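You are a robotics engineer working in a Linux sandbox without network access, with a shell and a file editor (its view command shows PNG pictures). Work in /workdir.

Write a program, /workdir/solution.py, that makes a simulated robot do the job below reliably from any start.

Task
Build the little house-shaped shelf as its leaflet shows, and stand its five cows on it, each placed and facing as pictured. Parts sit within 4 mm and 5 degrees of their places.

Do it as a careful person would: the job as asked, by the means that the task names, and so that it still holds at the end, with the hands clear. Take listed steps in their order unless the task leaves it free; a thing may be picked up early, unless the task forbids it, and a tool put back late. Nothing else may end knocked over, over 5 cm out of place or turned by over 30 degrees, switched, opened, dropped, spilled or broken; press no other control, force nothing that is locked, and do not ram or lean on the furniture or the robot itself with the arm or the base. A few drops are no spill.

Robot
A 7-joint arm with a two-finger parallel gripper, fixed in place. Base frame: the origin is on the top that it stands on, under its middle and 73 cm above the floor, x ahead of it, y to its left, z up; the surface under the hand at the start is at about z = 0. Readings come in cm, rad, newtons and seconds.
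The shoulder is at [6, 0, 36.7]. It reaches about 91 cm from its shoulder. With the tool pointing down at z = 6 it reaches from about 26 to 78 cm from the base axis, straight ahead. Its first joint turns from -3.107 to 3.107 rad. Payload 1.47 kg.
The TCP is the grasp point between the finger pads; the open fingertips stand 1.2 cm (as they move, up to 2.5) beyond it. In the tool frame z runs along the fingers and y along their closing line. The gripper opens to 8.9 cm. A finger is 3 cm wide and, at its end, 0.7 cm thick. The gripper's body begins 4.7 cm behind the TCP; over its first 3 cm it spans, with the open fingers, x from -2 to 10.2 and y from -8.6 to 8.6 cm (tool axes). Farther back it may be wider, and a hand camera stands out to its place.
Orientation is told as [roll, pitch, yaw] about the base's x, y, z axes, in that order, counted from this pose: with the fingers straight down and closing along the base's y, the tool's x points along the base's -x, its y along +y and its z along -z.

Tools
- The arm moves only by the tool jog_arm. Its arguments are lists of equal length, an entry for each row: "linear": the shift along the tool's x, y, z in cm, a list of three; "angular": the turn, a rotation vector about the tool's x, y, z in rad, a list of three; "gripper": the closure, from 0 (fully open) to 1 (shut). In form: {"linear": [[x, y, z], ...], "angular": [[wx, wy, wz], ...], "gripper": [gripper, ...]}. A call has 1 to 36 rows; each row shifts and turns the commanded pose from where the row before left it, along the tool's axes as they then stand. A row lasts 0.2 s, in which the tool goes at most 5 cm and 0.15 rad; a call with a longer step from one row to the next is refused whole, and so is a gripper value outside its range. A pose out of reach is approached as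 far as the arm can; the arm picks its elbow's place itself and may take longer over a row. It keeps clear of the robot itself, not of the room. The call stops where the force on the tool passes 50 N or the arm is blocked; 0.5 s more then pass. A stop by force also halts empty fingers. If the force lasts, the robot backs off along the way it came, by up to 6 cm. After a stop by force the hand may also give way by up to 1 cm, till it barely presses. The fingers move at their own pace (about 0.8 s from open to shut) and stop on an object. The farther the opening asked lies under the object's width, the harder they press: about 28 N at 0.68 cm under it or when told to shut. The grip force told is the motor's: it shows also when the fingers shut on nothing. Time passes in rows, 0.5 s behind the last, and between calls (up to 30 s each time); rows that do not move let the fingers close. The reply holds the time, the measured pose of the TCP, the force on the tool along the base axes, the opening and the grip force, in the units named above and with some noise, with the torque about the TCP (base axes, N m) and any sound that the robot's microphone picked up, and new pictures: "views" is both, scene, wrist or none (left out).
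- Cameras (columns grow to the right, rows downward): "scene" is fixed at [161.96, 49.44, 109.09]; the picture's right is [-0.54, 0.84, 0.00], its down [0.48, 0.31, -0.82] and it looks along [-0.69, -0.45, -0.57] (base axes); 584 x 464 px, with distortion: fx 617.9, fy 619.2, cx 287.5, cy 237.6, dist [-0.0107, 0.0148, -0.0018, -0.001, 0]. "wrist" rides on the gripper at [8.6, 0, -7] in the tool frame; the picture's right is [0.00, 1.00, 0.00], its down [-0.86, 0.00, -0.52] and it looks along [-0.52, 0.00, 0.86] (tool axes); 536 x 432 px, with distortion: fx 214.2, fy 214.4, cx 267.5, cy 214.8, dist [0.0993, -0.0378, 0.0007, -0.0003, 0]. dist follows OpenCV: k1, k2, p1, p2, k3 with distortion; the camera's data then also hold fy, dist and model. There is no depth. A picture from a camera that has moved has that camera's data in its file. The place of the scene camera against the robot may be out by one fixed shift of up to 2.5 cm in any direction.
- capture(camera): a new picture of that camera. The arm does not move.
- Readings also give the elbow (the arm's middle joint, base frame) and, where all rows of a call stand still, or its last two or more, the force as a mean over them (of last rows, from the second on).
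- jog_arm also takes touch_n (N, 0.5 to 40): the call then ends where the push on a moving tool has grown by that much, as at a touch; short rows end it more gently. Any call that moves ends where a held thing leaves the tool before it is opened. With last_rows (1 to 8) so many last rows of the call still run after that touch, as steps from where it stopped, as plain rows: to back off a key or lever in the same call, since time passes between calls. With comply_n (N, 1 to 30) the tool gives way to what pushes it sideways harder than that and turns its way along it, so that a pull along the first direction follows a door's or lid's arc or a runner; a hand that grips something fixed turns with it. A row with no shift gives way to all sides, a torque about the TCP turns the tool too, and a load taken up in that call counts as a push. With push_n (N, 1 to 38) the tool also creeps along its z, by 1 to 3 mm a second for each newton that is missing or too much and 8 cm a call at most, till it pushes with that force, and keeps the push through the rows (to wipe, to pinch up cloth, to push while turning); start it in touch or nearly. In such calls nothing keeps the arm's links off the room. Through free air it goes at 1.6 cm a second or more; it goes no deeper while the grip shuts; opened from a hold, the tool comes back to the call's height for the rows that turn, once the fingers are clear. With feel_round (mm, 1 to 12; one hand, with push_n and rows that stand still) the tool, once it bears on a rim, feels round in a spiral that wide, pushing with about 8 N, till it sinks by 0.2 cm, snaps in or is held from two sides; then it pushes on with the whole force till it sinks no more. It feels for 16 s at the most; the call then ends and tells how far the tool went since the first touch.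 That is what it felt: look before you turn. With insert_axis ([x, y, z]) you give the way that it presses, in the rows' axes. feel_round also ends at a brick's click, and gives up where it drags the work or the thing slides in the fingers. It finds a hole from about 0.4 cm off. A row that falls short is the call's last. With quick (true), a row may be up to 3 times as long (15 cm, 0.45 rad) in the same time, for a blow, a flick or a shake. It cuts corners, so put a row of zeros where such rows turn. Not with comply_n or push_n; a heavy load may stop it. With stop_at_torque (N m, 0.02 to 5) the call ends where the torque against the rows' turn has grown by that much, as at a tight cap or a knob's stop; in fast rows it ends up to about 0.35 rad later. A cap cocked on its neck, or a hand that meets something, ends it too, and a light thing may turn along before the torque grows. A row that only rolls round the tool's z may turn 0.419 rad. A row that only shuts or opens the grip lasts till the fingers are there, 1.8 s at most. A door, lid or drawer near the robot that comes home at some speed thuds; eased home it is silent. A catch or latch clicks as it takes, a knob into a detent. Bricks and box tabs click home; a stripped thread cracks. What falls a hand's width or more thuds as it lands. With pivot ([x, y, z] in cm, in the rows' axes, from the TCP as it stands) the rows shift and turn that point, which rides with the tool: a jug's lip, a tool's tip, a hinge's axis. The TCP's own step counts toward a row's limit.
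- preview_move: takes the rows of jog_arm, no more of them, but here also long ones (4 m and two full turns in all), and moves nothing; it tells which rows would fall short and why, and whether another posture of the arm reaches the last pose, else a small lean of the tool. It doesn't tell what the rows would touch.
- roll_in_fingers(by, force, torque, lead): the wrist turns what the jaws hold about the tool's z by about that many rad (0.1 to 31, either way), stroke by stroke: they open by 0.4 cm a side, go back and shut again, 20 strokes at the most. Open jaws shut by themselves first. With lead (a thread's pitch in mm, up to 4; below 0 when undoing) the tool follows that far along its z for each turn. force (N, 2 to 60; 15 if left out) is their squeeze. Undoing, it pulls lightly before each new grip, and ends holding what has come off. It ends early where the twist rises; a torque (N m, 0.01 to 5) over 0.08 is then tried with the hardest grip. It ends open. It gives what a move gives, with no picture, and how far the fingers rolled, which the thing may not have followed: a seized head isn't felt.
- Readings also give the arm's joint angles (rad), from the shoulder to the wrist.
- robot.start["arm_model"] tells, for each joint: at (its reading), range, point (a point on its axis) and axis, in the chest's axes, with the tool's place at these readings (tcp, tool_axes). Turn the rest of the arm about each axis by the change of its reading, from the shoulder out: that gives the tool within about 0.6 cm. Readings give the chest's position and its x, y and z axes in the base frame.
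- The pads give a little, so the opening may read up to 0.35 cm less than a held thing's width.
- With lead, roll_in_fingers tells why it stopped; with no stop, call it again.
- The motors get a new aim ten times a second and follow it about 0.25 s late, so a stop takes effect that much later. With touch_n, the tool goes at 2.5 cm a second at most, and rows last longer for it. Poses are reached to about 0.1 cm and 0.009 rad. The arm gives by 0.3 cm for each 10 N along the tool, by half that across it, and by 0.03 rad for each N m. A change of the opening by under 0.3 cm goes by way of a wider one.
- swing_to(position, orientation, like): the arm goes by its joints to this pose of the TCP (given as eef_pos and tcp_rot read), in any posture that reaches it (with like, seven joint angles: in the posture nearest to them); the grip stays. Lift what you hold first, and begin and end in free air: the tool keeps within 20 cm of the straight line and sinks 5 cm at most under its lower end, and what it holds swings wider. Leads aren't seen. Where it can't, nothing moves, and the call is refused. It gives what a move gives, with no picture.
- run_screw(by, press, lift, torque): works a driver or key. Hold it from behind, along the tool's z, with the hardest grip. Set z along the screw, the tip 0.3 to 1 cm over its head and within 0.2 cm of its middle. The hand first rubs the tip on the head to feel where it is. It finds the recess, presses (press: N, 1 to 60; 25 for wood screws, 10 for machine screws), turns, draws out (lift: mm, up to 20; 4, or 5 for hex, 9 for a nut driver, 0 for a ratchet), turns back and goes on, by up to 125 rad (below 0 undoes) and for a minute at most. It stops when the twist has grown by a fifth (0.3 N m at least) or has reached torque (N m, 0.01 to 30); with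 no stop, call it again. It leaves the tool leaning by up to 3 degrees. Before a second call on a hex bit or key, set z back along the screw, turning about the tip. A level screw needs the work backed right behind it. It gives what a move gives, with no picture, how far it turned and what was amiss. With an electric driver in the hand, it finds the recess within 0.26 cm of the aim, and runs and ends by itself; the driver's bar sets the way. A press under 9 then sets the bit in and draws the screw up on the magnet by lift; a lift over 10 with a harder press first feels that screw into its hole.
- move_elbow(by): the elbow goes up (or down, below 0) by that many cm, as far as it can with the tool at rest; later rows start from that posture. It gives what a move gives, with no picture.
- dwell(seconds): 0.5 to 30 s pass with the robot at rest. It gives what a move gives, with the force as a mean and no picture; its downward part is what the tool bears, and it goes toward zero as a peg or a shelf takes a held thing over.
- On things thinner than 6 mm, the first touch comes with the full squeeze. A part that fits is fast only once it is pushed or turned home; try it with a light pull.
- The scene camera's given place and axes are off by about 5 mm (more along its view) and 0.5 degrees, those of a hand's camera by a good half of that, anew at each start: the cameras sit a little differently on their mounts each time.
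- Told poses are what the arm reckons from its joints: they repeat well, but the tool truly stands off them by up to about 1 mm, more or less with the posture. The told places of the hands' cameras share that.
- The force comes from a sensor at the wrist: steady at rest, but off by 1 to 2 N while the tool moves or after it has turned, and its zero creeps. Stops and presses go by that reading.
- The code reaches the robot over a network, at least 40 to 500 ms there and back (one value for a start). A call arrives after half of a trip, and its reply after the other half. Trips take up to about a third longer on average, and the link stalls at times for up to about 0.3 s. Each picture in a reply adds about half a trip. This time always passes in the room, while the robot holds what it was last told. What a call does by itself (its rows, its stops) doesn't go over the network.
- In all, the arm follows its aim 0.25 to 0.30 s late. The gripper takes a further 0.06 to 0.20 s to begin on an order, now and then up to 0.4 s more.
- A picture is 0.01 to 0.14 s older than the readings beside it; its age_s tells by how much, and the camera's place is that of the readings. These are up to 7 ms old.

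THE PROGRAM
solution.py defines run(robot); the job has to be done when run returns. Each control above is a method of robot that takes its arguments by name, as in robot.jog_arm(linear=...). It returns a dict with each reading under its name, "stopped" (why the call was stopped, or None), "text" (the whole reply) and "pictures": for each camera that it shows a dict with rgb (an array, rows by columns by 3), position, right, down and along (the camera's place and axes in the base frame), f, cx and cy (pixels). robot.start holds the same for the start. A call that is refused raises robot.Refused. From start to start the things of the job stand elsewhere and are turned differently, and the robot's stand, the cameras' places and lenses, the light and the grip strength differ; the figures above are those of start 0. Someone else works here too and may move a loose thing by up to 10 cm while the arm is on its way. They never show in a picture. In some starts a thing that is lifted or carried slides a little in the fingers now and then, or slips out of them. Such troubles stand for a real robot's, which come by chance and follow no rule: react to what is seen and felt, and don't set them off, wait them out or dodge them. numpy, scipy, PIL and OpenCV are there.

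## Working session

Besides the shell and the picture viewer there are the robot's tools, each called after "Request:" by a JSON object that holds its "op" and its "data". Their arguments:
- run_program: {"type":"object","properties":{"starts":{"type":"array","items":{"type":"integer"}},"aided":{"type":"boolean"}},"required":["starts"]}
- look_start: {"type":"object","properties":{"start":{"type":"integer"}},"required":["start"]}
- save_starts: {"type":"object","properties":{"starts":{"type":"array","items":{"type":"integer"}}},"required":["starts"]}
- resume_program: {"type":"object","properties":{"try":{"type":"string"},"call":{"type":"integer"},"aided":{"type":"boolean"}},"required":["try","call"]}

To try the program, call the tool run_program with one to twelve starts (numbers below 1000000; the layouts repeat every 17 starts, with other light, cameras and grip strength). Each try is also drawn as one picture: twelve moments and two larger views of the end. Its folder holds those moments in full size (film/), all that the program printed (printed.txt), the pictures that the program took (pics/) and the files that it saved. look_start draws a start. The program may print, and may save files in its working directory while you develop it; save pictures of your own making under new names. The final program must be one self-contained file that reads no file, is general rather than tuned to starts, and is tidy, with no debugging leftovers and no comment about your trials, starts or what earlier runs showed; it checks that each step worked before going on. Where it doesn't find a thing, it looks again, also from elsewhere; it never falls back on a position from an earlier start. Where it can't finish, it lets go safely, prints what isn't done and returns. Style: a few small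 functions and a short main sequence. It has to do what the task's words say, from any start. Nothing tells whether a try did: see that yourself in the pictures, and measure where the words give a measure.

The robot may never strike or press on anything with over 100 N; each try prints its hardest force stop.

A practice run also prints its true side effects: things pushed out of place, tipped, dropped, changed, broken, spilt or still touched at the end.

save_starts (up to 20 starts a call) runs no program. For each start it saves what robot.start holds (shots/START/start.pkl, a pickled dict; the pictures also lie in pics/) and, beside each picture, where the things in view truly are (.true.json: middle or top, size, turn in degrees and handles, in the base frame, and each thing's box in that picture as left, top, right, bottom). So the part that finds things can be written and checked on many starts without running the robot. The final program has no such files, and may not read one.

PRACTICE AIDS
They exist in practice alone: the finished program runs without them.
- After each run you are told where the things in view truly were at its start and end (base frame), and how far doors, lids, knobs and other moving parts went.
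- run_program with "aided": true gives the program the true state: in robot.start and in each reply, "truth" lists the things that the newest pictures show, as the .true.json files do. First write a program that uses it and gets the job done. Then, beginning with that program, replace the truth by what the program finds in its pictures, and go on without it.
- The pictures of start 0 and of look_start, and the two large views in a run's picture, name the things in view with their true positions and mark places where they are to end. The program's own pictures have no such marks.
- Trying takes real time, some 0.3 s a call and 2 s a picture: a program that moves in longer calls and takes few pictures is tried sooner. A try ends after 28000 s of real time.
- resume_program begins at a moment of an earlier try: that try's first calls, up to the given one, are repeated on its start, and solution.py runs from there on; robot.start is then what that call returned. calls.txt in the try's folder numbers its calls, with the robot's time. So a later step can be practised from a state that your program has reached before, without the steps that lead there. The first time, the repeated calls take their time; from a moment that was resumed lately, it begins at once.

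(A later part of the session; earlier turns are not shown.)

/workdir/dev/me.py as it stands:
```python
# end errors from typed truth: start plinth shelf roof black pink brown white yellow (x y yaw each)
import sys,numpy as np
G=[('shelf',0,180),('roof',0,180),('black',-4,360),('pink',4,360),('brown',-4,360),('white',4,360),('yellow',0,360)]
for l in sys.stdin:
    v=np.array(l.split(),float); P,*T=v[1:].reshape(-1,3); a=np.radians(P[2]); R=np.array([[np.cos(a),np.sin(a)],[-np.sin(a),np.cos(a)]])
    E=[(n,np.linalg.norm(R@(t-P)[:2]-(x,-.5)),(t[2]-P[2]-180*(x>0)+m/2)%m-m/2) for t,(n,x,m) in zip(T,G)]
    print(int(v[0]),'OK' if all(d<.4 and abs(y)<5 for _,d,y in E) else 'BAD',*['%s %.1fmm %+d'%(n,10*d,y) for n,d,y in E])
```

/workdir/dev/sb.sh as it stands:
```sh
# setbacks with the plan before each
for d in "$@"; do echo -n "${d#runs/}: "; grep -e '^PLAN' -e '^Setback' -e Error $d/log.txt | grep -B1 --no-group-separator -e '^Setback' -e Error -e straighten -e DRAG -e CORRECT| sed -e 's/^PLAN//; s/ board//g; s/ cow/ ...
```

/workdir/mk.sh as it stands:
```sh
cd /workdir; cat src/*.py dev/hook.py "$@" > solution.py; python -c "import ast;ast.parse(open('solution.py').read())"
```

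```bash
cd /workdir && cat src/e_skill.py
```

```text
# ---------------------------------------------------------------- handling

def approach(bench, part, grasp, opening):
    """Goes to just over the part and makes sure that it is still there. Returns the shift from the grasp up to there."""
    planned, tool = part.place, part.place @ grasp.tool
    under = part.points[norm(part.points[:, :2] - tool[:2, 3], axis=1) < 6]
    hover = way_out(tool, under[:, 2].max() + 1.5 - hand_at(part, grasp)[:, 2].min())
    bench.travel(hover @ tool, opening)
    view = bench.view()
    bench.notice_changes(view)
    part.astray = not bench.find(part, [view], planned[:3, 3], 12) or not near(planned, part.place, 1, 10)
    if part.astray:
        raise Mishap(f"the {part.kind.name} is not where it was")
    return hover


def grip(bench, part, grasp, hover):
    """Comes in from the side of the shift hover and shuts the fingers on the part."""
    arm, tool = bench.arm, part.place @ grasp.tool
    arm.go(hover @ tool)
    part.astray, bench.escape = True, hover
    if arm.line(tool, 0.4, touch_n=6) and not near(arm.tool, tool, 0.3, 2):
        raise Setback(f"the fingers met something beside the {part.kind.name}")
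    arm.open(0)
    if abs(arm.opening - grasp.width) > 0.5 + grasp.doubt:
        raise Setback(f"the {part.kind.name} is not properly between the fingers")
    if not part.kind.is_cow:
        part.place = bench.check(part, [bench.view()]).place
    bench.held, bench.grasp, bench.in_hand, arm.held_width = part, grasp, inv(arm.tool) @ part.place, arm.opening


def pick(bench, part, grasp):
    """Takes a part and lifts it a little. If it reaches under the robot's plate, draws it out from there."""
    arm = bench.arm
    grip(bench, part, grasp, approach(bench, part, grasp, grasp.width + PLAY_AT_PICKING))
    arm.go(up(3, arm.aim), 0.6)
    if gap(part.points, bench.fixtures) < 1:
        heights, body = bench.heights(1), np.vstack([hand_skin(arm.opening), apply(bench.in_hand, part.kind.skin)])
        tools = (level_shift(length, yaw) @ arm.aim for length, yaw in product(range(15), range(0, 360, 30)))
        arm.go(next((tool for tool in tools if above(heights, tool, body)), arm.aim), 0.5)


def refit_hold(bench, view, sideways):
    """Two fits of the held part: nearly as it last sat, and as it may have slid between the pads."""
    kind, place, pads = bench.held.kind, bench.arm.tool @ bench.in_hand, bench.arm.tool @ pose(z=1.4)
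    sights = bench.sights([view], bench.held)

    def fit(slip, give, pivot, spans):
        return refine(kind, pads @ slip @ inv(pads) @ place, sights, (give, sideways, give, sideways / 8, pivot, sideways / 8), pads, spans)

    still = fit(pose(), 0.1 if kind is SIDE else 0.01, 0.03 if kind in (SIDE, SLAT) else 0.0005, (3, 2, 2))
    slid = fit(pose(), 0.1, 0.03, (6, 4, 2, 2))
    for x, z in ((0, 0), (0.6, 0.6), (-0.6, 0.6)):
        if slid.quality < 0.82:
            slid = best([slid] + [fit(pose(x, 0, z, pitch=pitch), 0.3, 0.1, (6, 4, 2, 2)) for pitch in range(-25, 26, 5)])
    return still, slid


def usable_at_house(bench, tools, opening):
    """Those poses of the tool that the empty hand gets to without touching the house."""
    return [tool for tool in compress(tools, bench.can_reach(tools, opening, bench.heights(1, bench.house())))
            if all(room(tool, opening, member.points) > 0.2 for member in bench.house())]


def straighten(bench, slat):
    """Nearly shuts the fingers around the tip of a leaning slat, so that it stands up again."""
    tools = [bench.plinth.place @ pose(*slat.home[:2, 3], 17.3 + fingertip(1), turn) @ DOWN for turn in (0, 180)]
    for tool in usable_at_house(bench, tools, 3.2)[:1]:
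        bench.travel(up(2, tool), 3.2)
        bench.arm.line(tool, 0.3, touch_n=5)
        for width in (2.4, 1.6, 0.9, 1.6, 3.2):
            bench.arm.open(width)
        bench.arm.go(up(3, tool))


def push_back(bench, shelf):
    """Pushes the shelf home with the back of a fingertip, after it has been shoved forward."""
    backward = shelf.place[:3, 1]
    tools = [shelf.place @ pose(y=-3.2, roll=roll) @ pose(0, -1.2, fingertip(1), turn) @ DOWN for roll, turn in product((50, 35, 20, 5), (0, 180))]
    for tool in usable_at_house(bench, tools, 1)[:1]:
        bench.travel(pose(*-1.5 * backward) @ tool, 1)
        bench.arm.line(pose(*0.28 * backward) @ tool, 0.1, touch_n=4)
        bench.arm.go(pose(*-3 * backward) @ tool, 0.5)


def let_go(bench, away):
    """Opens the fingers a little and takes them off the part by the given shift."""
    arm, part = bench.arm, bench.held
    part.place, bench.held = arm.tool @ bench.in_hand, None
    arm.open(max(bench.grasp.width, arm.held_width or 0) + PLAY_AT_RELEASE)
    arm.go(away @ arm.aim, 0.5)


def park(bench, place):
    """Puts the held part down."""
    arm, part, tool = bench.arm, bench.held, place @ bench.grasp.tool
    if not near(arm.aim, up(3, tool), 1, 5):
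        bench.travel(up(4, tool))
    arm.line(tool, 0.25, touch_n=5)
    let_go(bench, way_out(tool, 5))
    part.place = place
    part.astray = not bench.find(part, [bench.view()], place[:3, 3], 8) or not near(place, part.place, 1.5, 20)


def way_off(bench, fit):
    """The shift that takes the opened fingers off a mounted part."""
    return pose(*bench.plinth.place[:3, :3] @ SLOT.lead_in) if fit is SLOT else pose(z=4.5)


class Fitting:
    """Takes the held part to its home on the plinth."""

    def __init__(self, bench, step, home):
        self.bench, self.arm, self.part, self.grasp = bench, bench.arm, bench.held, bench.grasp
        self.fit, self.home, self.rest = step.fit, home, step.homes[0] if step.kind.is_cow else home
        lead = apply(inv(self.fit.axes) @ home, self.part.kind.skin)[:, 2]
        self.tip = np.r_[self.part.kind.skin[lead < lead.min() + 0.05].mean(axis=0), 1]

    @property
    def axes(self):
        """The fit's axes, at the place where the part's tip is to end."""
        return self.bench.plinth.place @ pose(*(self.home @ self.tip)[:3]) @ self.fit.axes

    @property
    def position(self):
        """Where the part's tip is in those axes."""
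        return (inv(self.axes) @ self.arm.tool @ self.bench.in_hand @ self.tip)[:3]

    def shift(self, way):
        return pose(*self.axes[:3, :3] @ way)

    def tool_for(self, position):
        return self.shift(position) @ self.bench.plinth.place @ self.home @ inv(self.bench.in_hand)

    def look(self):
        """Follows the house. Tells whether that worked, and the part still sits in the fingers as it did."""
        bench, view = self.bench, self.bench.view()
        if not self.part.kind.is_cow:
            still, slid = refit_hold(bench, view, 0.015)
            if slid.quality > still.quality + 0.15:
                return False
            bench.in_hand = inv(self.arm.tool) @ still.place
        return bench.follow_plinth([view])

    def measure(self):
        """Measures how a board sits in the fingers. This is done in front of the house, where it stands out from the table."""
        bench = self.bench
        stations = [pose(*bench.plinth.place[:3, :3] @ (x, y, 0)) @ self.tool_for((0, 0, self.fit.depth + 2))
                    for y, x in product((-10, -6, 0), (0, 5, -5))]
        bench.travel_over(stations[self.arm.solve(stations)[1].argmax()])
        view = bench.view()
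        still, slid = refit_hold(bench, view, 0.08)
        match = slid if slid.quality > still.quality + 0.08 else still
        if match.quality < SURE / 2:
            raise Setback(f"the {self.part.kind.name} has shifted too far in the fingers")
        bench.in_hand = inv(self.arm.tool) @ match.place
        bench.follow_plinth([view])
        if room_in_house(bench, self.home @ inv(bench.in_hand), self.grasp.width) < self.fit.room - 0.25:
            raise Mishap(f"as the {self.part.kind.name} now sits in the fingers, the hand does not fit into the house")

    def carry(self):
        """Takes the part to just before its opening."""
        bench, is_cow = self.bench, self.part.kind.is_cow
        for last in (False, False, True):
            if not is_cow:
                self.measure()
            bench.travel_over(self.tool_for(self.fit.lead_in))
            steady = self.look()
            if bench.plinth.astray:
                raise Mishap("the plinth is not where it was")
            if steady or last:
                goal = self.tool_for(self.fit.lead_in)
                self.arm.go(up(max(0, self.arm.aim[2, 3] - goal[2, 3]), goal))
                self.arm.go(goal)
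                bench.escape = self.shift((0, 0, self.fit.depth + 1))
                self.arm.go(self.tool_for((0, 0, self.fit.depth + 1)), touch_n=10)
                if is_cow or self.look() or last:
                    return

    def steer(self, position):
        """Brings the tip to a position, making up for what the arm falls short."""
        self.arm.go(self.tool_for(position), 0.3)
        for _ in range(3):
            if norm((position - self.position)[:2]) > 0.025:
                self.arm.go(self.shift(0.6 * (position - self.position)) @ self.arm.aim)

    def push(self, height, pace, force=4):
        """Goes straight in, down to that height or a touch."""
        self.arm.line(self.shift((0, 0, min(0, height - self.position[2]))) @ self.arm.aim, pace, touch_n=force)

    def is_caught(self):
        return self.position[2] < self.fit.caught + (0.18 if self.fit is GROOVES else 0.35)

    def slip(self, way):
        """Notes that the part sits otherwise in the fingers, by a shift in the fit's axes."""
        self.bench.in_hand = inv(self.arm.tool) @ self.shift(way) @ self.arm.tool @ self.bench.in_hand

    def bear_down(self):
        """Presses the shelf on the floor of its grooves, which holds the side boards upright."""
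        self.arm.line(up(-0.3, self.arm.aim), 0.03, touch_n=4)
        self.arm.go(up(-0.08, self.arm.aim))

    def enter(self):
        """Pushes the part some way in. Tells whether it went without meeting a rim, turning or taking the house along.

        A touch on the rim tells how far a slat's foot is from the camera, which a picture tells badly.
        """
        bench, house = self.bench, self.bench.plinth.place
        self.push(self.fit.caught, 0.06)
        if self.fit is SLOT and not self.is_caught():
            miss, ray = self.fit.depth - self.position[2], self.position - apply(inv(self.axes) @ self.arm.tool, [HAND_CAMERA])[0]
            self.slip(ray / ray[2] * (miss - np.clip(miss, -0.1, 0.04)))
        entered = self.is_caught() and (self.part.kind in (SIDE, SLAT) or self.look() and near(house, bench.plinth.place, 0.28, 1.5))
        if self.fit is not GROOVES or not entered:
            return entered
        self.bear_down()
        self.push(self.fit.caught - 1, 0.1, 10)
        return bench.follow_plinth([bench.view()]) and near(house, bench.plinth.place, 0.4, 2)

    def withdraw(self):
        """Draws the part clear of the house, and tells whether it still sits in the fingers as it did."""
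        for _ in range(3):
            self.arm.go(self.shift((0, 0, 1.55 * self.fit.depth - self.position[2])) @ self.arm.aim, 0.3)
            steady = self.look()
            if self.position[2] > self.fit.depth + 0.4:
                return steady
        let_go(self.bench, pose(z=4))
        raise Setback(f"the {self.part.kind.name} is stuck")

    def engage(self):
        """Tries spot after spot till the part goes in. Dragging it over the rim would take the plinth along."""
        for n in range(self.fit.tries):
            spot = self.fit.aim + pose(yaw=137.5 * n)[:2, 0] * self.fit.stride * max(0, n - 1) ** 0.5
            self.steer(np.r_[spot, self.fit.depth + (0.25 if n else 0.4)])
            if self.enter():
                return
            if not self.withdraw():
                self.carry()
        raise Setback(f"the {self.part.kind.name} does not go in")

    def slide(self):
        """Slides the shelf half in. Then one finger of the loosened grip pushes it home, so that it cannot bind."""
        self.push(2.2, 0.1, 10)
        self.arm.open(self.grasp.width + PLAY_AT_RELEASE)
        self.slip((0, 0, PLAY_AT_RELEASE / 2))
        self.bench.follow_plinth([self.bench.view()])
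        self.push(0, 0.1)

    def verify(self, tolerance):
        """Measures where the part has come to rest. If it is off, the next move sets it right."""
        bench, part = self.bench, self.part
        views = bench.look_at_house(self.home[:3, 3], 14, (160, 0), (200, -30))
        bench.follow_plinth(views)
        left = (inv(self.axes) @ part.place @ self.tip)[2] if self.fit is GROOVES else 0
        part.place = self.shift((0, 0, left)) @ bench.plinth.place @ self.rest
        match = bench.inspect(part, views)
        if match.quality < SURE * 0.6 and match.in_view > 0.15:
            raise Mishap(f"the {part.kind.name} did not stay where it was put")
        part.place, part.astray = match.place, False
        bench.is_home(part, tolerance)

    def finish(self, tolerance):
        """Takes the part the rest of the way, lets go and looks at how it sits."""
        if self.fit is STANDING:
            self.steer((0, 0, min(0.45, self.position[2])))
        elif not self.is_caught():
            self.engage()
        if self.fit is GROOVES:
            self.slide()
        else:
            self.push(-0.1, 0.1)
        self.bench.escape = way_off(self.bench, self.fit)
        let_go(self.bench, self.bench.escape)
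        self.verify(tolerance)


def mount(bench, step, move):
    pick(bench, move.part, move.grasp)
    fitting = Fitting(bench, step, move.goal)
    fitting.carry()
    fitting.finish(WELL_PLACED)


def correct(bench, step, move):
    """Takes a part again that is nearly in its place, and sets it right."""
    hover = way_off(bench, step.fit)
    bench.travel(hover @ move.part.place @ move.grasp.tool, move.grasp.width + 1.5 * PLAY_AT_RELEASE)
    grip(bench, move.part, move.grasp, hover)
    fitting = Fitting(bench, step, move.goal)
    if step.fit is GROOVES:
        fitting.bear_down()
    else:
        bench.arm.go(up(0.3, bench.arm.aim))
        fitting.steer((0, 0, fitting.position[2]))
    fitting.finish(FAIRLY_PLACED)


def put_aside(bench, _, move):
    pick(bench, move.part, move.grasp)
    park(bench, move.goal)


def drag(bench, _, move):
    """Presses the shut fingertips lightly on a part and draws it along the table."""
    arm, part, hover = bench.arm, move.part, approach(bench, move.part, move.grasp, 6)
    arm.open(0)
    part.astray, bench.escape = True, hover
    if not arm.line(up(-2.2, part.place @ move.grasp.tool), 0.1, touch_n=4):
        raise Setback(f"the fingers missed the {part.kind.name}")
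    arm.go(up(-0.15, arm.aim))
    arm.line(pose(*(move.goal - part.place)[:2, 3]) @ arm.aim, 0.2, touch_n=12)
    arm.go(hover @ arm.aim, 0.5)


# ---------------------------------------------------------------- the job

def free_hand(bench):
    """After a setback: puts down what the fingers still hold, or else opens them, and backs off."""
    arm, part = bench.arm, bench.held
    holding = part is not None and arm.opening > 0.3
    arm.open(0 if holding else arm.opening + PLAY_AT_RELEASE * (arm.closure == 1))
    arm.line(bench.escape @ arm.aim, 0.4)
    bench.escape = pose()
    if holding and arm.opening > 0.3:
        arm.held_width = arm.opening
        move = not near(arm.tool @ bench.in_hand, part.place, 4, 5) and (
            parking_move(bench, part, [bench.grasp], parking_places(bench, part)) or tipping_move(bench, part, [bench.grasp]))
        park(bench, move.goal if move else part.place)
    elif part:
        part.place, bench.held = pose(*(arm.tool @ bench.in_hand)[:2, 3]) @ part.kind.rests[0], None


def build(bench):
    """Works on the first step that is not done, till a last look finds them all done or one of them resists."""
    failed, shaken, attempts = Counter(), False, []
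    while attempts.count(len(bench.undone())) < 16:
        move = None
        attempts.append(len(bench.undone()))
        try:
            if shaken:
                free_hand(bench)
            if shaken or len(bench.undone()) < 6 or any(part.astray for part in bench.parts):
                for part in bench.take_stock():
                    (straighten if part.kind is SLAT else push_back)(bench, part)
            if not bench.undone():
                return
            shaken, move = False, plan(bench, bench.undone()[0], failed)
            if move:
                move.action(bench, bench.undone()[0], move)
                for grasp in move.part.kind.grasps:
                    failed[grasp] = min(failed[grasp], 1.5)
        except (Setback, bench.arm.robot.Refused) as trouble:
            print("Setback:", trouble)
            shaken = True
            if move:
                failed[move.grasp] += 0.4 if isinstance(trouble, Mishap) else 1


def leave_safely(bench):
    """Ends with an empty hand, clear of the parts. What cannot be put aside is lowered till it rests."""
    arm = bench.arm
    with suppress(Setback, arm.robot.Refused):
        free_hand(bench)
    if bench.held:
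        arm.held_width = None
        arm.line(up(-arm.aim[2, 3], arm.aim), 0.3, touch_n=5)
        arm.open(arm.opening + PLAY_AT_PICKING)
        arm.line(up(8, arm.aim), 0.5)
    with suppress(Setback, arm.robot.Refused):
        bench.look_from([arm.aim @ pose(z=-12), up(12, arm.aim), up(OVERHEAD - arm.first[2, 3], arm.first)])


def run(robot):
    bench = Bench(robot)
    try:
        survey(bench)
        build(bench)
    except (Setback, robot.Refused) as trouble:
        print("Setback:", trouble)
    leave_safely(bench)
    for step in bench.undone():
        print(f"Not done: the {step.kind.name} is not in its place.")
```

```bash
cd /workdir && sh mk.sh && tail -c 300 solution.py
```

```text
,*a:print('  push#%d to %.2f at'%(f.arm.robot.n,h),fm(f.position,3),'TOUCH'*bool(f.arm.reply['stopped'])))
Bench.cur=None; SPY=[]
_run=run
def run(robot):
    SPY[:]=[Spy(robot)]
    try: _run(SPY[0])
    except Exception: print(traceback.format_exc()); builtins.print(traceback.format_exc()[-300:])
```

Request:
{"op": "run_program", "data": {"starts": [118,120,122,124,126,128,130,131,132,134,139,147]}}

```text
start 118: the program ran to its end; ended at 956 s after 387 calls; force stops 0; side effects: none; picture: runs/025_start118/film.png
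truly, at the start (base frame, cm): green plinth middle [45.5, -25.5, 1.1], turned -180.0 degrees; grooved side board middle [76.4, -14.2, 1.7], turned 112.0 degrees; grooved side board middle [68.0, -17.6, 1.7], turned 112.0 degrees; pointed back slat middle [23.0, -18.2, 1.3], turned -171.0 degrees; pointed back slat middle [16.4, -19.3, 1.3], turned -171.0 degrees; pointed back slat middle [9.8, -20.4, 1.3], turned -171.0 degrees; sliding shelf board middle [50.3, -9.1, 0.5], turned -85.0 degrees; slotted top board middle [75.9, -33.5, 0.5], turned 173.0 degrees; gable roof middle [15.5, -36.2, 5.6], turned -3.0 degrees; little black cow middle [69.8, -42.6, 2.4], turned 110.0 degrees; little pink cow middle [60.1, -35.6, 2.4], turned 78.0 degrees; little brown cow middle [36.9, -40.9, 2.4], turned 136.0 degrees; little white cow middle [38.6, -34.6, 2.4], turned 8.0 degrees; little yellow cow middle [47.7, -40.7, 2.4], turned -136.0 degrees; pine batten frame middle [72.1, -15.7, 0.5], turned -158.0 degrees; pine batten frame middle [16.4, -19.0, 0.5], turned -171.0 degrees
truly, at the end (base frame, cm): green plinth middle [45.4, -25.5, 1.1], turned -180.0 degrees; grooved side board middle [36.7, -25.0, 9.4], turned 0.0 degrees; grooved side board middle [54.2, -25.0, 9.4], turned -180.0 degrees; pointed back slat middle [23.0, -18.2, 1.3], turned -171.0 degrees; pointed back slat middle [16.4, -19.3, 1.3], turned -171.0 degrees; pointed back slat middle [9.8, -20.4, 1.3], turned -171.0 degrees; sliding shelf board middle [50.3, -9.1, 0.5], turned -85.0 degrees; slotted top board middle [75.9, -33.5, 0.5], turned 173.0 degrees; gable roof middle [15.5, -36.2, 5.6], turned -3.0 degrees; little black cow middle [76.5, -56.3, 1.2], turned -26.0 degrees; little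 pink cow middle [60.1, -35.6, 2.4], turned 78.0 degrees; little brown cow middle [36.9, -40.9, 2.4], turned 136.0 degrees; little yellow cow middle [47.7, -40.7, 2.4], turned -136.0 degrees; cow shelf leaflet middle [43.1, -56.2, 13.3], turned 180.0 degrees; pine batten frame middle [72.1, -15.7, 0.5], turned -158.0 degrees

start 120: the program ran to its end; ended at 1744 s after 785 calls; force stops 0; side effects: none; picture: runs/025_start120/film.png
truly, at the start (base frame, cm): green plinth middle [35.3, -31.2, 1.1], turned 178.0 degrees; grooved side board middle [62.3, -15.1, 1.7], turned 101.0 degrees; grooved side board middle [53.5, -16.8, 1.7], turned 101.0 degrees; pointed back slat middle [13.4, -26.2, 1.3], turned 159.0 degrees; pointed back slat middle [7.1, -23.8, 1.3], turned 159.0 degrees; pointed back slat middle [0.9, -21.4, 1.3], turned 159.0 degrees; sliding shelf board middle [33.7, -10.2, 0.5], turned 146.0 degrees; slotted top board middle [67.3, -35.2, 0.5], turned 163.0 degrees; gable roof middle [8.7, -45.4, 5.6], turned -179.0 degrees; little black cow middle [51.5, -39.6, 2.4], turned 62.0 degrees; little pink cow middle [60.2, -46.5, 2.4], turned -165.0 degrees; little brown cow middle [40.1, -22.3, 2.4], turned 7.0 degrees; little white cow middle [35.7, -44.7, 2.4], turned 109.0 degrees; little yellow cow middle [44.3, -43.5, 2.4], turned 170.0 degrees; pine batten frame middle [7.2, -23.5, 0.5], turned 159.0 degrees; cow shelf leaflet middle [35.1, -60.3, 13.3], turned -179.0 degrees
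truly, at the end (base frame, cm): green plinth middle [35.3, -31.3, 1.1], turned 178.0 degrees; grooved side board middle [26.6, -30.6, 9.4], turned -2.0 degrees; grooved side board middle [44.2, -31.0, 9.4], turned 178.0 degrees; pointed back slat middle [40.5, -34.4, 9.3], turned -2.0 degrees; pointed back slat middle [35.3, -34.2, 9.3], turned -2.0 degrees; pointed back slat middle [30.1, -34.1, 9.3], turned -1.0 degrees; sliding shelf board middle [35.4, -30.8, 9.1], turned 179.0 degrees; slotted top board middle [35.4, -30.8, 16.5], turned -2.0 degrees; gable roof middle [35.4, -30.8, 22.6], turned 178.0 degrees; little black cow middle [39.5, -30.9, 4.6], turned 179.0 degrees; little pink cow middle [31.4, -30.6, 4.6], turned -1.0 degrees; little brown cow middle [39.2, -31.0, 12.0], turned 179.0 degrees; little white cow middle [31.4, -30.7, 12.0], turned -3.0 degrees; little yellow cow middle [35.3, -30.9, 19.4], turned 178.0 degrees; pine batten frame middle [57.9, -15.8, 0.5], turned -169.0 degrees

start 122: the program ran to its end; ended at 1453 s after 717 calls; force stops 0; side effects: none; picture: runs/025_start122/film.png
truly, at the start (base frame, cm): green plinth middle [44.6, -27.3, 1.1], turned -177.0 degrees; grooved side board middle [77.6, -17.1, 1.7], turned 103.0 degrees; grooved side board middle [68.8, -19.2, 1.7], turned 103.0 degrees; pointed back slat middle [25.3, -17.7, 1.3], turned -178.0 degrees; pointed back slat middle [18.6, -18.0, 1.3], turned -178.0 degrees; pointed back slat middle [11.9, -18.2, 1.3], turned -178.0 degrees; sliding shelf board middle [55.8, -6.7, 0.5], turned 88.0 degrees; slotted top board middle [74.9, -36.4, 0.5], turned -180.0 degrees; gable roof middle [20.7, -37.4, 5.6], turned -179.0 degrees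; little black cow middle [38.1, -3.8, 2.4], turned -32.0 degrees; little pink cow middle [70.6, -45.5, 2.4], turned -150.0 degrees; little brown cow middle [36.5, -17.6, 2.4], turned -145.0 degrees; little white cow middle [37.3, -38.7, 2.4], turned 110.0 degrees; little yellow cow middle [46.3, -39.2, 2.4], turned 1.0 degrees
truly, at the end (base frame, cm): green plinth middle [44.7, -27.4, 1.1], turned -177.0 degrees; grooved side board middle [35.8, -27.4, 9.4], turned 3.0 degrees; grooved side board middle [53.4, -26.4, 9.4], turned -177.0 degrees; pointed back slat middle [50.0, -30.0, 9.3], turned 4.0 degrees; pointed back slat middle [39.6, -30.6, 9.3], turned 3.0 degrees; pointed back slat middle [44.8, -30.3, 9.3], turned 3.0 degrees; sliding shelf board middle [44.7, -26.9, 9.1], turned -177.0 degrees; slotted top board middle [44.7, -26.9, 16.5], turned 3.0 degrees; gable roof middle [44.7, -26.9, 22.6], turned 3.0 degrees; little black cow middle [48.6, -26.7, 4.6], turned -176.0 degrees; little pink cow middle [40.8, -26.9, 4.6], turned 5.0 degrees; little brown cow middle [48.6, -26.8, 12.0], turned -176.0 degrees; little white cow middle [40.7, -27.2, 12.0], turned 2.0 degrees; little yellow cow middle [44.7, -26.9, 19.4], turned -177.0 degrees; pine batten frame middle [18.1, -17.6, 0.5], turned -178.0 degrees

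start 124: the program ran to its end; ended at 1566 s after 711 calls; force stops 0; side effects: none; picture: runs/025_start124/film.png
truly, at the start (base frame, cm): green plinth middle [40.8, -29.1, 1.1], turned -175.0 degrees; grooved side board middle [71.2, -25.9, 1.7], turned 107.0 degrees; grooved side board middle [62.6, -28.5, 1.7], turned 107.0 degrees; pointed back slat middle [18.9, -21.6, 1.3], turned -169.0 degrees; pointed back slat middle [12.3, -22.9, 1.3], turned -169.0 degrees; pointed back slat middle [5.7, -24.1, 1.3], turned -169.0 degrees; sliding shelf board middle [39.0, -12.4, 0.5], turned -40.0 degrees; slotted top board middle [62.2, -46.2, 0.5], turned 175.0 degrees; gable roof middle [8.4, -42.4, 5.6], turned 179.0 degrees; little black cow middle [35.8, -46.1, 2.4], turned -92.0 degrees; little pink cow middle [44.6, -42.1, 2.4], turned 16.0 degrees; little brown cow middle [27.6, -41.4, 2.4], turned 108.0 degrees; little white cow middle [34.9, -39.3, 2.4], turned -5.0 degrees; little yellow cow middle [53.5, -13.6, 2.4], turned -62.0 degrees; pine batten frame middle [12.3, -22.6, 0.5], turned -169.0 degrees; starred arch middle [-11.0, -31.0, 3.2], turned -90.0 degrees
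truly, at the end (base frame, cm): green plinth middle [40.8, -29.1, 1.1], turned -175.0 degrees; grooved side board middle [32.0, -29.4, 9.4], turned 5.0 degrees; grooved side board middle [49.5, -27.8, 9.4], turned -175.0 degrees; pointed back slat middle [35.9, -32.5, 9.3], turned 5.0 degrees; pointed back slat middle [46.2, -31.6, 9.3], turned 5.0 degrees; sliding shelf board middle [40.8, -28.8, 9.1], turned -175.0 degrees; slotted top board middle [40.7, -28.6, 16.5], turned -175.0 degrees; gable roof middle [40.8, -28.6, 22.6], turned 5.0 degrees; little black cow middle [44.6, -28.2, 4.6], turned -173.0 degrees; little pink cow middle [36.8, -28.8, 4.6], turned 4.0 degrees; little brown cow middle [44.7, -28.2, 12.0], turned -176.0 degrees; little white cow middle [37.0, -29.0, 12.0], turned 4.0 degrees; little yellow cow middle [40.6, -28.7, 19.4], turned -175.0 degrees; pine batten frame middle [12.3, -22.6, 0.5], turned -169.0 degrees

start 126: the program ran to its end; ended at 1529 s after 746 calls; force stops 0; side effects: none; picture: runs/025_start126/film.png
truly, at the start (base frame, cm): green plinth middle [28.6, -31.0, 1.1], turned -94.0 degrees; grooved side board middle [26.6, -4.1, 1.7], turned 174.0 degrees; grooved side board middle [25.7, -13.1, 1.7], turned 174.0 degrees; pointed back slat middle [28.4, -49.5, 1.3], turned -106.0 degrees; pointed back slat middle [26.5, -56.0, 1.3], turned -106.0 degrees; pointed back slat middle [24.6, -62.4, 1.3], turned -106.0 degrees; sliding shelf board middle [12.7, -32.0, 0.5], turned 74.0 degrees; slotted top board middle [42.3, -6.0, 0.5], turned -94.0 degrees; gable roof middle [42.6, -60.5, 5.6], turned -89.0 degrees; little black cow middle [40.4, -32.4, 2.4], turned 36.0 degrees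; little pink cow middle [40.1, -20.7, 2.4], turned 8.0 degrees; little brown cow middle [54.2, -55.2, 2.4], turned 57.0 degrees; little white cow middle [50.7, 0.5, 2.4], turned -62.0 degrees; little yellow cow middle [21.8, 8.4, 2.4], turned -170.0 degrees; pine batten frame middle [26.0, -8.6, 0.5], turned -96.0 degrees; cow shelf leaflet middle [58.1, -29.1, 13.3], turned -90.0 degrees
truly, at the end (base frame, cm): green plinth middle [28.7, -31.0, 1.1], turned -94.0 degrees; grooved side board middle [28.9, -22.1, 9.4], turned -94.0 degrees; grooved side board middle [27.5, -39.7, 9.4], turned 86.0 degrees; pointed back slat middle [32.0, -26.0, 9.3], turned 86.0 degrees; pointed back slat middle [31.2, -36.4, 9.3], turned 85.0 degrees; pointed back slat middle [31.6, -31.2, 9.3], turned 86.0 degrees; sliding shelf board middle [28.2, -30.9, 9.1], turned -94.0 degrees; slotted top board middle [28.2, -31.0, 16.5], turned 86.0 degrees; gable roof middle [28.2, -30.9, 22.6], turned 86.0 degrees; little black cow middle [28.6, -26.9, 4.6], turned -94.0 degrees; little pink cow middle [27.8, -34.9, 4.6], turned 86.0 degrees; little brown cow middle [28.7, -26.8, 12.0], turned -92.0 degrees; little white cow middle [28.0, -34.8, 12.0], turned 86.0 degrees; little yellow cow middle [28.4, -30.9, 19.4], turned -94.0 degrees; pine batten frame middle [25.9, -56.7, 0.5], turned -106.0 degrees; pine batten frame middle [25.9, -8.6, 0.5], turned -96.0 degrees

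start 128: the program ran to its end; ended at 1469 s after 694 calls; force stops 0; side effects: none; picture: runs/025_start128/film.png
truly, at the start (base frame, cm): green plinth middle [31.1, -39.4, 1.1], turned -91.0 degrees; grooved side board middle [26.1, -7.8, 1.7], turned 180.0 degrees; grooved side board middle [26.1, -16.8, 1.7], turned 180.0 degrees; pointed back slat middle [19.9, -58.9, 1.3], turned -108.0 degrees; pointed back slat middle [17.8, -65.3, 1.3], turned -108.0 degrees; pointed back slat middle [15.7, -71.6, 1.3], turned -108.0 degrees; sliding shelf board middle [19.9, -41.5, 0.5], turned -92.0 degrees; slotted top board middle [46.6, -9.1, 0.5], turned 89.0 degrees; gable roof middle [42.9, -72.6, 5.6], turned 105.0 degrees; little black cow middle [39.8, -46.9, 2.4], turned -106.0 degrees; little pink cow middle [36.0, -24.0, 2.4], turned -162.0 degrees; little brown cow middle [38.5, -56.2, 2.4], turned -14.0 degrees; little white cow middle [44.9, -38.4, 2.4], turned 75.0 degrees; little yellow cow middle [11.4, -31.4, 2.4], turned -124.0 degrees; pine batten frame middle [25.9, -12.3, 0.5], turned -90.0 degrees; cow shelf leaflet middle [60.9, -39.5, 13.3], turned -90.0 degrees
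truly, at the end (base frame, cm): green plinth middle [31.1, -39.4, 1.1], turned -91.0 degrees; grooved side board middle [30.5, -48.3, 9.4], turned 89.0 degrees; grooved side board middle [30.7, -30.7, 9.4], turned -91.0 degrees; pointed back slat middle [34.1, -34.3, 9.3], turned 89.0 degrees; pointed back slat middle [34.0, -44.6, 9.3], turned 89.0 degrees; pointed back slat middle [34.1, -39.5, 9.3], turned 89.0 degrees; sliding shelf board middle [30.7, -39.5, 9.1], turned -91.0 degrees; slotted top board middle [30.6, -39.5, 16.5], turned -91.0 degrees; gable roof middle [30.6, -39.5, 22.6], turned -91.0 degrees; little black cow middle [30.7, -35.5, 4.6], turned -90.0 degrees; little pink cow middle [30.4, -43.5, 4.6], turned 92.0 degrees; little brown cow middle [30.7, -35.4, 12.0], turned -89.0 degrees; little white cow middle [30.5, -43.5, 12.0], turned 90.0 degrees; little yellow cow middle [30.7, -39.6, 19.4], turned -90.0 degrees; pine batten frame middle [17.3, -65.6, 0.5], turned -108.0 degrees

start 130: the program ran to its end; ended at 1513 s after 685 calls; force stops 0; side effects: none; picture: runs/025_start130/film.png
truly, at the start (base frame, cm): green plinth middle [40.2, 29.3, 1.1], turned 10.0 degrees; grooved side board middle [11.8, 28.7, 1.7], turned -95.0 degrees; grooved side board middle [20.8, 27.9, 1.7], turned -95.0 degrees; pointed back slat middle [60.8, 23.4, 1.3], turned -7.0 degrees; pointed back slat middle [67.5, 22.6, 1.3], turned -7.0 degrees; pointed back slat middle [74.1, 21.7, 1.3], turned -7.0 degrees; sliding shelf board middle [43.3, 8.4, 0.5], turned 42.0 degrees; slotted top board middle [-1.3, 28.0, 0.5], turned 90.0 degrees; gable roof middle [66.2, 45.5, 5.6], turned -3.0 degrees; little black cow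 middle [41.4, 42.5, 2.4], turned -63.0 degrees; little pink cow middle [26.4, 45.6, 2.4], turned -71.0 degrees; little brown cow middle [50.2, 41.0, 2.4], turned -109.0 degrees; little white cow middle [33.4, 40.8, 2.4], turned 98.0 degrees; little yellow cow middle [33.7, 47.5, 2.4], turned 24.0 degrees; cow shelf leaflet middle [39.5, 60.9, 13.3], turned 0.0 degrees; pine batten frame middle [16.3, 28.1, 0.5], turned -5.0 degrees
truly, at the end (base frame, cm): green plinth middle [40.2, 29.3, 1.1], turned 10.0 degrees; grooved side board middle [49.0, 30.3, 9.4], turned -170.0 degrees; grooved side board middle [31.6, 27.3, 9.4], turned 10.0 degrees; pointed back slat middle [34.6, 31.3, 9.3], turned -170.0 degrees; pointed back slat middle [44.8, 33.3, 9.3], turned -170.0 degrees; pointed back slat middle [39.7, 32.5, 9.3], turned -170.0 degrees; sliding shelf board middle [40.3, 28.8, 9.1], turned 10.0 degrees; slotted top board middle [40.3, 28.8, 16.5], turned 10.0 degrees; gable roof middle [40.2, 28.8, 22.6], turned -170.0 degrees; little black cow middle [36.4, 28.1, 4.6], turned 13.0 degrees; little pink cow middle [44.2, 29.6, 4.6], turned -170.0 degrees; little brown cow middle [36.2, 28.2, 12.0], turned 10.0 degrees; little white cow middle [44.1, 29.5, 12.0], turned -170.0 degrees; little yellow cow middle [40.3, 28.9, 19.4], turned 10.0 degrees; pine batten frame middle [67.9, 22.2, 0.5], turned -7.0 degrees; pine batten frame middle [16.3, 28.1, 0.5], turned -5.0 degrees

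start 131: the program ran to its end; ended at 2183 s after 1012 calls; force stops 0; side effects: none; picture: runs/025_start131/film.png
truly, at the start (base frame, cm): green plinth middle [49.1, -31.8, 1.1], turned 179.0 degrees; grooved side board middle [81.8, -22.3, 1.7], turned 90.0 degrees; grooved side board middle [72.8, -22.3, 1.7], turned 90.0 degrees; pointed back slat middle [31.8, -23.4, 1.3], turned 164.0 degrees; pointed back slat middle [25.4, -21.6, 1.3], turned 164.0 degrees; pointed back slat middle [18.9, -19.8, 1.3], turned 164.0 degrees; sliding shelf board middle [55.5, -20.3, 0.5], turned 179.0 degrees; slotted top board middle [76.2, -40.5, 0.5], turned 154.0 degrees; gable roof middle [19.0, -53.8, 5.6], turned -84.0 degrees; little black cow middle [26.8, -42.8, 2.4], turned 89.0 degrees; little pink cow middle [60.4, -42.5, 2.4], turned 90.0 degrees; little brown cow middle [45.9, -11.7, 2.4], turned -125.0 degrees; little white cow middle [54.3, -41.6, 2.4], turned 143.0 degrees; little yellow cow middle [32.8, -37.2, 2.4], turned -77.0 degrees; cow shelf leaflet middle [50.4, -60.0, 13.3], turned 177.0 degrees; pine batten frame middle [25.4, -21.3, 0.5], turned 164.0 degrees
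truly, at the end (base frame, cm): green plinth middle [49.1, -31.9, 1.1], turned 179.0 degrees; grooved side board middle [57.8, -31.5, 9.4], turned 180.0 degrees; grooved side board middle [40.2, -31.3, 9.4], turned -1.0 degrees; pointed back slat middle [49.0, -34.8, 9.3], turned 179.0 degrees; pointed back slat middle [43.8, -34.8, 9.3], turned -1.0 degrees; pointed back slat middle [54.2, -34.9, 9.3], turned -1.0 degrees; sliding shelf board middle [49.0, -31.4, 9.1], turned -1.0 degrees; slotted top board middle [49.1, -31.4, 16.5], turned 180.0 degrees; gable roof middle [49.1, -31.4, 22.6], turned 180.0 degrees; little black cow middle [53.1, -31.3, 4.6], turned -178.0 degrees; little pink cow middle [45.0, -31.4, 4.6], turned -2.0 degrees; little brown cow middle [53.2, -31.4, 12.0], turned 180.0 degrees; little white cow middle [45.0, -31.3, 12.0], turned 1.0 degrees; little yellow cow middle [49.1, -31.5, 19.4], turned 178.0 degrees; pine batten frame middle [25.4, -21.3, 0.5], turned 164.0 degrees

start 132: the program ran to its end; ended at 1279 s after 551 calls; force stops 0; side effects: none; picture: runs/025_start132/film.png
truly, at the start (base frame, cm): green plinth middle [41.6, -6.2, 1.1], turned -134.0 degrees; grooved side board middle [23.6, 9.0, 1.7], turned -128.0 degrees; grooved side board middle [30.6, 3.4, 1.7], turned -128.0 degrees; pointed back slat middle [52.9, -29.7, 1.3], turned -30.0 degrees; pointed back slat middle [58.7, -33.0, 1.3], turned -30.0 degrees; pointed back slat middle [64.6, -36.3, 1.3], turned -30.0 degrees; sliding shelf board middle [44.7, -19.2, 0.5], turned 56.0 degrees; slotted top board middle [40.5, 17.5, 0.5], turned -49.0 degrees; gable roof middle [78.0, -16.1, 5.6], turned 129.0 degrees; little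 black cow middle [63.0, 1.9, 2.4], turned -119.0 degrees; little pink cow middle [53.8, -9.4, 2.4], turned 163.0 degrees; little brown cow middle [63.3, -5.8, 2.4], turned -130.0 degrees; little white cow middle [46.7, 27.8, 2.4], turned 153.0 degrees; little yellow cow middle [55.7, 5.8, 2.4], turned 153.0 degrees; pine batten frame middle [27.0, 6.1, 0.5], turned -38.0 degrees; pine batten frame middle [58.6, -33.3, 0.5], turned -30.0 degrees
truly, at the end (base frame, cm): green plinth middle [41.6, -6.3, 1.1], turned -134.0 degrees; grooved side board middle [47.4, 0.4, 9.4], turned -134.0 degrees; grooved side board middle [35.1, -12.3, 9.4], turned 46.0 degrees; pointed back slat middle [47.3, -4.6, 9.3], turned 46.0 degrees; pointed back slat middle [40.1, -12.1, 9.3], turned 46.0 degrees; pointed back slat middle [43.7, -8.3, 9.3], turned 46.0 degrees; sliding shelf board middle [41.3, -6.0, 9.1], turned -135.0 degrees; slotted top board middle [41.2, -6.0, 16.5], turned -134.0 degrees; gable roof middle [41.3, -6.0, 22.6], turned 46.0 degrees; little black cow middle [44.0, -3.2, 4.6], turned -133.0 degrees; little pink cow middle [38.5, -8.8, 4.6], turned 47.0 degrees; little brown cow middle [44.0, -3.0, 12.0], turned -133.0 degrees; little white cow middle [38.7, -8.8, 12.0], turned 44.0 degrees; little yellow cow middle [41.2, -6.1, 19.4], turned -134.0 degrees; pine batten frame middle [27.0, 6.1, 0.5], turned -38.0 degrees

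start 134: the program ran to its end; ended at 2193 s after 764 calls; force stops 0; side effects: house cow pink on the floor; picture: runs/025_start134/film.png
truly, at the start (base frame, cm): green plinth middle [54.0, -32.4, 1.1], turned 175.0 degrees; grooved side board middle [82.3, -16.8, 1.7], turned 60.0 degrees; grooved side board middle [74.5, -12.3, 1.7], turned 60.0 degrees; pointed back slat middle [34.6, -20.9, 1.3], turned -178.0 degrees; pointed back slat middle [27.9, -21.1, 1.3], turned -178.0 degrees; pointed back slat middle [21.2, -21.3, 1.3], turned -178.0 degrees; sliding shelf board middle [57.6, -10.2, 0.5], turned 52.0 degrees; slotted top board middle [75.7, -43.5, 0.5], turned -175.0 degrees; gable roof middle [27.0, -41.8, 5.6], turned 174.0 degrees; little black cow middle [21.1, -52.1, 2.4], turned -102.0 degrees; little pink cow middle [84.1, -30.3, 2.4], turned 107.0 degrees; little brown cow middle [46.8, -45.0, 2.4], turned -26.0 degrees; little white cow middle [56.0, -44.6, 2.4], turned 97.0 degrees; little yellow cow middle [60.9, -42.4, 2.4], turned 95.0 degrees; starred arch middle [4.0, -31.0, 3.2], turned -90.0 degrees; red plinth middle [-5.0, -31.0, 0.6], turned -90.0 degrees
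truly, at the end (base frame, cm): green plinth middle [53.9, -32.0, 1.1], turned 173.0 degrees; grooved side board middle [45.2, -30.4, 9.4], turned -7.0 degrees; grooved side board middle [62.7, -32.5, 9.4], turned 173.0 degrees; pointed back slat middle [34.6, -20.9, 1.3], turned -178.0 degrees; pointed back slat middle [27.9, -21.1, 1.3], turned -178.0 degrees; pointed back slat middle [21.2, -21.3, 1.3], turned -178.0 degrees; sliding shelf board middle [57.6, -10.2, 0.5], turned 52.0 degrees; slotted top board middle [75.8, -44.0, 0.5], turned -178.0 degrees; gable roof middle [27.0, -41.8, 5.6], turned 174.0 degrees; little black cow middle [58.0, -31.9, 4.6], turned 174.0 degrees; little brown cow middle [46.8, -45.0, 2.4], turned -26.0 degrees; little white cow middle [56.0, -44.6, 2.4], turned 97.0 degrees; little yellow cow middle [60.9, -42.4, 2.4], turned 95.0 degrees; pine batten frame middle [27.9, -20.8, 0.5], turned -178.0 degrees; cow shelf leaflet middle [54.3, -60.7, 13.3], turned -178.0 degrees; starred arch middle [4.0, -31.0, 3.2], turned -90.0 degrees

start 139: the program ran to its end; ended at 1430 s after 684 calls; force stops 0; side effects: none; picture: runs/025_start139/film.png
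truly, at the start (base frame, cm): green plinth middle [44.6, -27.3, 1.1], turned -177.0 degrees; grooved side board middle [77.6, -17.1, 1.7], turned 103.0 degrees; grooved side board middle [68.8, -19.2, 1.7], turned 103.0 degrees; pointed back slat middle [25.3, -17.7, 1.3], turned -178.0 degrees; pointed back slat middle [18.6, -18.0, 1.3], turned -178.0 degrees; pointed back slat middle [11.9, -18.2, 1.3], turned -178.0 degrees; sliding shelf board middle [55.8, -6.7, 0.5], turned 88.0 degrees; slotted top board middle [74.9, -36.4, 0.5], turned -180.0 degrees; gable roof middle [20.7, -37.4, 5.6], turned -179.0 degrees; little black cow middle [38.1, -3.8, 2.4], turned -32.0 degrees; little pink cow middle [70.6, -45.5, 2.4], turned -150.0 degrees; little brown cow middle [36.5, -17.6, 2.4], turned -145.0 degrees; little white cow middle [37.3, -38.7, 2.4], turned 110.0 degrees; little yellow cow middle [46.3, -39.2, 2.4], turned 1.0 degrees; cow shelf leaflet middle [43.7, -53.9, 13.3], turned -179.0 degrees; pine batten frame middle [18.6, -17.7, 0.5], turned -178.0 degrees
truly, at the end (base frame, cm): green plinth middle [44.7, -27.3, 1.1], turned -177.0 degrees; grooved side board middle [35.9, -27.4, 9.4], turned 3.0 degrees; grooved side board middle [53.4, -26.4, 9.4], turned -177.0 degrees; pointed back slat middle [50.0, -30.0, 9.3], turned 3.0 degrees; pointed back slat middle [39.7, -30.6, 9.3], turned 3.0 degrees; pointed back slat middle [44.8, -30.3, 9.3], turned 3.0 degrees; sliding shelf board middle [44.6, -26.9, 9.1], turned -177.0 degrees; slotted top board middle [44.7, -26.9, 16.5], turned -177.0 degrees; gable roof middle [44.7, -26.9, 22.6], turned -177.0 degrees; little black cow middle [48.6, -26.7, 4.6], turned -177.0 degrees; little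 pink cow middle [40.7, -27.2, 4.6], turned 4.0 degrees; little brown cow middle [48.6, -26.9, 12.0], turned -177.0 degrees; little white cow middle [40.7, -27.2, 12.0], turned 2.0 degrees; little yellow cow middle [44.6, -27.0, 19.4], turned -177.0 degrees; pine batten frame middle [18.3, -17.6, 0.5], turned -178.0 degrees

start 147: the program ran to its end; ended at 1501 s after 690 calls; force stops 0; side effects: none; picture: runs/025_start147/film.png
truly, at the start (base frame, cm): green plinth middle [40.2, 29.3, 1.1], turned 10.0 degrees; grooved side board middle [11.8, 28.7, 1.7], turned -95.0 degrees; grooved side board middle [20.8, 27.9, 1.7], turned -95.0 degrees; pointed back slat middle [60.8, 23.4, 1.3], turned -7.0 degrees; pointed back slat middle [67.5, 22.6, 1.3], turned -7.0 degrees; pointed back slat middle [74.1, 21.7, 1.3], turned -7.0 degrees; sliding shelf board middle [43.3, 8.4, 0.5], turned 42.0 degrees; slotted top board middle [-1.3, 28.0, 0.5], turned 90.0 degrees; gable roof middle [66.2, 45.5, 5.6], turned -3.0 degrees; little black cow middle [41.4, 42.5, 2.4], turned -63.0 degrees; little pink cow middle [26.4, 45.6, 2.4], turned -71.0 degrees; little brown cow middle [50.2, 41.0, 2.4], turned -109.0 degrees; little white cow middle [33.4, 40.8, 2.4], turned 98.0 degrees; little yellow cow middle [33.7, 47.5, 2.4], turned 24.0 degrees; pine batten frame middle [16.3, 28.1, 0.5], turned -5.0 degrees; cow shelf leaflet middle [39.5, 60.9, 13.3], turned 0.0 degrees
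truly, at the end (base frame, cm): green plinth middle [40.2, 29.3, 1.1], turned 10.0 degrees; grooved side board middle [49.0, 30.3, 9.4], turned -170.0 degrees; grooved side board middle [31.6, 27.3, 9.4], turned 10.0 degrees; pointed back slat middle [34.6, 31.3, 9.3], turned -171.0 degrees; pointed back slat middle [44.8, 33.1, 9.3], turned -171.0 degrees; pointed back slat middle [39.7, 32.4, 9.3], turned -170.0 degrees; sliding shelf board middle [40.3, 28.8, 9.1], turned 9.0 degrees; slotted top board middle [40.3, 28.8, 16.5], turned 10.0 degrees; gable roof middle [40.3, 28.8, 22.6], turned -170.0 degrees; little black cow middle [36.3, 28.2, 4.6], turned 9.0 degrees; little pink cow middle [44.2, 29.4, 4.6], turned -170.0 degrees; little brown cow middle [36.3, 28.0, 12.0], turned 11.0 degrees; little white cow middle [44.4, 29.5, 12.0], turned -169.0 degrees; little yellow cow middle [40.4, 28.9, 19.4], turned 10.0 degrees; pine batten frame middle [68.0, 22.2, 0.5], turned -7.0 degrees
```

```bash
cd /workdir; W=700 sh dev/sb.sh runs/025_*; python dev/me.py <<E
120 35.3 -31.3 178 35.4 -30.8 179 35.4 -30.8 178 39.5 -30.9 179 31.4 -30.6 -1 39.2 -31.0 179 31.4 -30.7 -3 35.3 -30.9 178
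122 44.7 -27.4 -177 44.7 -26.9 -177 44.7 -26.9 3 48.6 -26.7 -176 40.8 -26.9 5 48.6 -26.8 -176 40.7 -27.2 2 44.7 -26.9 -177
124 40.8 -29.1 -175 40.8 -28.8 -175 40.8 -28.6 5 44.6 -28.2 -173 36.8 -28.8 4 44.7 -28.2 -176 37.0 -29.0 4 40.6 -28.7 -175
126 28.7 -31.0 -94 28.2 -30.9 -94 28.2 -30.9 86 28.6 -26.9 -94 27.8 -34.9 86 28.7 -26.8 -92 28.0 -34.8 86 28.4 -30.9 -94
128 31.1 -39.4 -91 30.7 -39.5 -91 30.6 -39.5 -91 30.7 -35.5 -90 30.4 -43.5 92 30.7 -35.4 -89 30.5 -43.5 90 30.7 -39.6 -90
130 40.2 29.3 10 40.3 28.8 10 40.2 28.8 -170 36.4 28.1 13 44.2 29.6 -170 36.2 28.2 10 44.1 29.5 -170 40.3 28.9 10
131 49.1 -31.9 179 49.0 -31.4 -1 49.1 -31.4 180 53.1 -31.3 -178 45.0 -31.4 -2 53.2 -31.4 180 45.0 -31.3 1 49.1 -31.5 178
132 41.6 -6.3 -134 41.3 -6.0 -135 41.3 -6.0 46 44.0 -3.2 -133 38.5 -8.8 47 44.0 -3.0 -133 38.7 -8.8 44 41.2 -6.1 -134
139 44.7 -27.3 -177 44.6 -26.9 -177 44.7 -26.9 -177 48.6 -26.7 -177 40.7 -27.2 4 48.6 -26.9 -177 40.7 -27.2 2 44.6 -27.0 -177
147 40.2 29.3 10 40.3 28.8 9 40.3 28.8 -170 36.3 28.2 9 44.2 29.4 -170 36.3 28.0 11 44.4 29.5 -169 40.4 28.9 10
E
```

```text
025_start118: #131 black:14 g4|!part slipped out of the fingers|15x !hand cannot get at the black|

025_start120: #92 black:14 g4|!part slipped out of the fingers|#122 black:14 DRAG P|#149 black:14 g114 P|!fingers met something beside the black|#277 shelf:6 g1|!part slipped out of the fingers|#388 slat:8 g0|!part slipped out of the fingers|#436 straighten|#475 slat:9 g0|#529 straighten|#529 brown:12 g19 P|#562 straighten|

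025_start122: #69 side:3 g0|#103 side:4 DRAG P|#376 slat:9 g0|!slat is not where it was|#416 straighten|#416 slat:9 g0|#477 straighten|

025_start124: #166 pink:11 g4|!part slipped out of the fingers|#198 pink:11 DRAG P|#277 shelf:6 g1|!part slipped out of the fingers|

025_start126: #522 white:13 g0 P|!part slipped out of the fingers|

025_start128: #354 slat:8 g28 P|!slat is not where it was|#396 slat:8 g1|#450 straighten|#450 brown:12 g0 P|#487 straighten|

025_start130: #367 slat:9 g1|#428 straighten|#428 brown:12 g0 P|#466 straighten|#535 top:5 g5|!top is not where it was|

025_start131: #41 side:4 g3|!part slipped out of the fingers|#80 side:3 DRAG P|#158 side:4 g37 P|!side is not where it was|#319 shelf:6 g7|!part slipped out of the fingers|#399 slat:7 g2|!part slipped out of the fingers|#533 slat:7 g14 P|!slat is not properly between the fingers|#578 slat:7 g0|#643 straighten|#700 white:13 g4|#747 straighten|#849 roof:2 g0|!roof is not where it was|#874 roof:2 g0|!part slipped out of the fingers|

025_start132: #310 slat:7 g1|#364 straighten|

025_start134: #122 black:14 g4|!black is not where it was|#146 black:14 g4|#174 pink:11 DRAG P|#200 pink:11 g4|!part slipped out of the fingers|#229 pink:11 DRAG P|#254 pink:11 DRAG P|#279 pink:11 DRAG P|#344 pink:11 g4|!part slipped out of the fingers|#410 pink:11 g4|!part slipped out of the fingers|3x !pink is nowhere to be seen|#714 pink:11 DRAG P|#746 pink:11 DRAG P|

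025_start139: 
025_start147: #67 side:4 g0|!part slipped out of the fingers|

120 OK shelf 0.8mm +1 roof 0.8mm +0 black 1.9mm +1 pink 1.0mm +1 brown 1.3mm +1 white 0.9mm -1 yellow 1.0mm +0
122 OK shelf 0.3mm +0 roof 0.3mm +0 black 0.7mm +1 pink 2.4mm +2 brown 1.3mm +1 white 0.9mm -1 yellow 0.3mm +0
124 OK shelf 2.0mm +0 roof 0.4mm +0 black 1.5mm +2 pink 1.5mm -1 brown 0.7mm -1 white 2.3mm -1 yellow 1.8mm +0
126 OK shelf 0.7mm +0 roof 0.7mm +0 black 1.4mm +0 pink 1.3mm +0 brown 2.8mm +2 white 1.7mm +0 yellow 2.1mm +0
128 OK shelf 1.5mm +0 roof 1.1mm +0 black 1.1mm +1 pink 1.7mm +3 brown 0.3mm +2 white 1.1mm +1 yellow 2.3mm +1
130 OK shelf 0.2mm +0 roof 0.9mm +0 black 0.5mm +3 pink 1.0mm +0 brown 1.7mm +0 white 1.3mm +0 yellow 0.9mm +0
131 OK shelf 1.1mm +0 roof 0.1mm +1 black 1.7mm +3 pink 1.3mm -1 brown 1.2mm +1 white 1.1mm +2 yellow 1.0mm -1
132 OK shelf 0.8mm -1 roof 0.8mm +0 black 1.3mm +1 pink 0.5mm +1 brown 0.8mm +1 white 2.4mm -2 yellow 1.5mm +0
139 OK shelf 1.2mm +0 roof 1.0mm +0 black 1.3mm +0 pink 1.9mm +1 brown 3.2mm +0 white 1.9mm -1 yellow 2.1mm +0
147 OK shelf 0.2mm -1 roof 0.2mm +0 black 1.0mm -1 pink 1.1mm +0 brown 1.2mm +1 white 1.7mm +1 yellow 1.5mm +0
```

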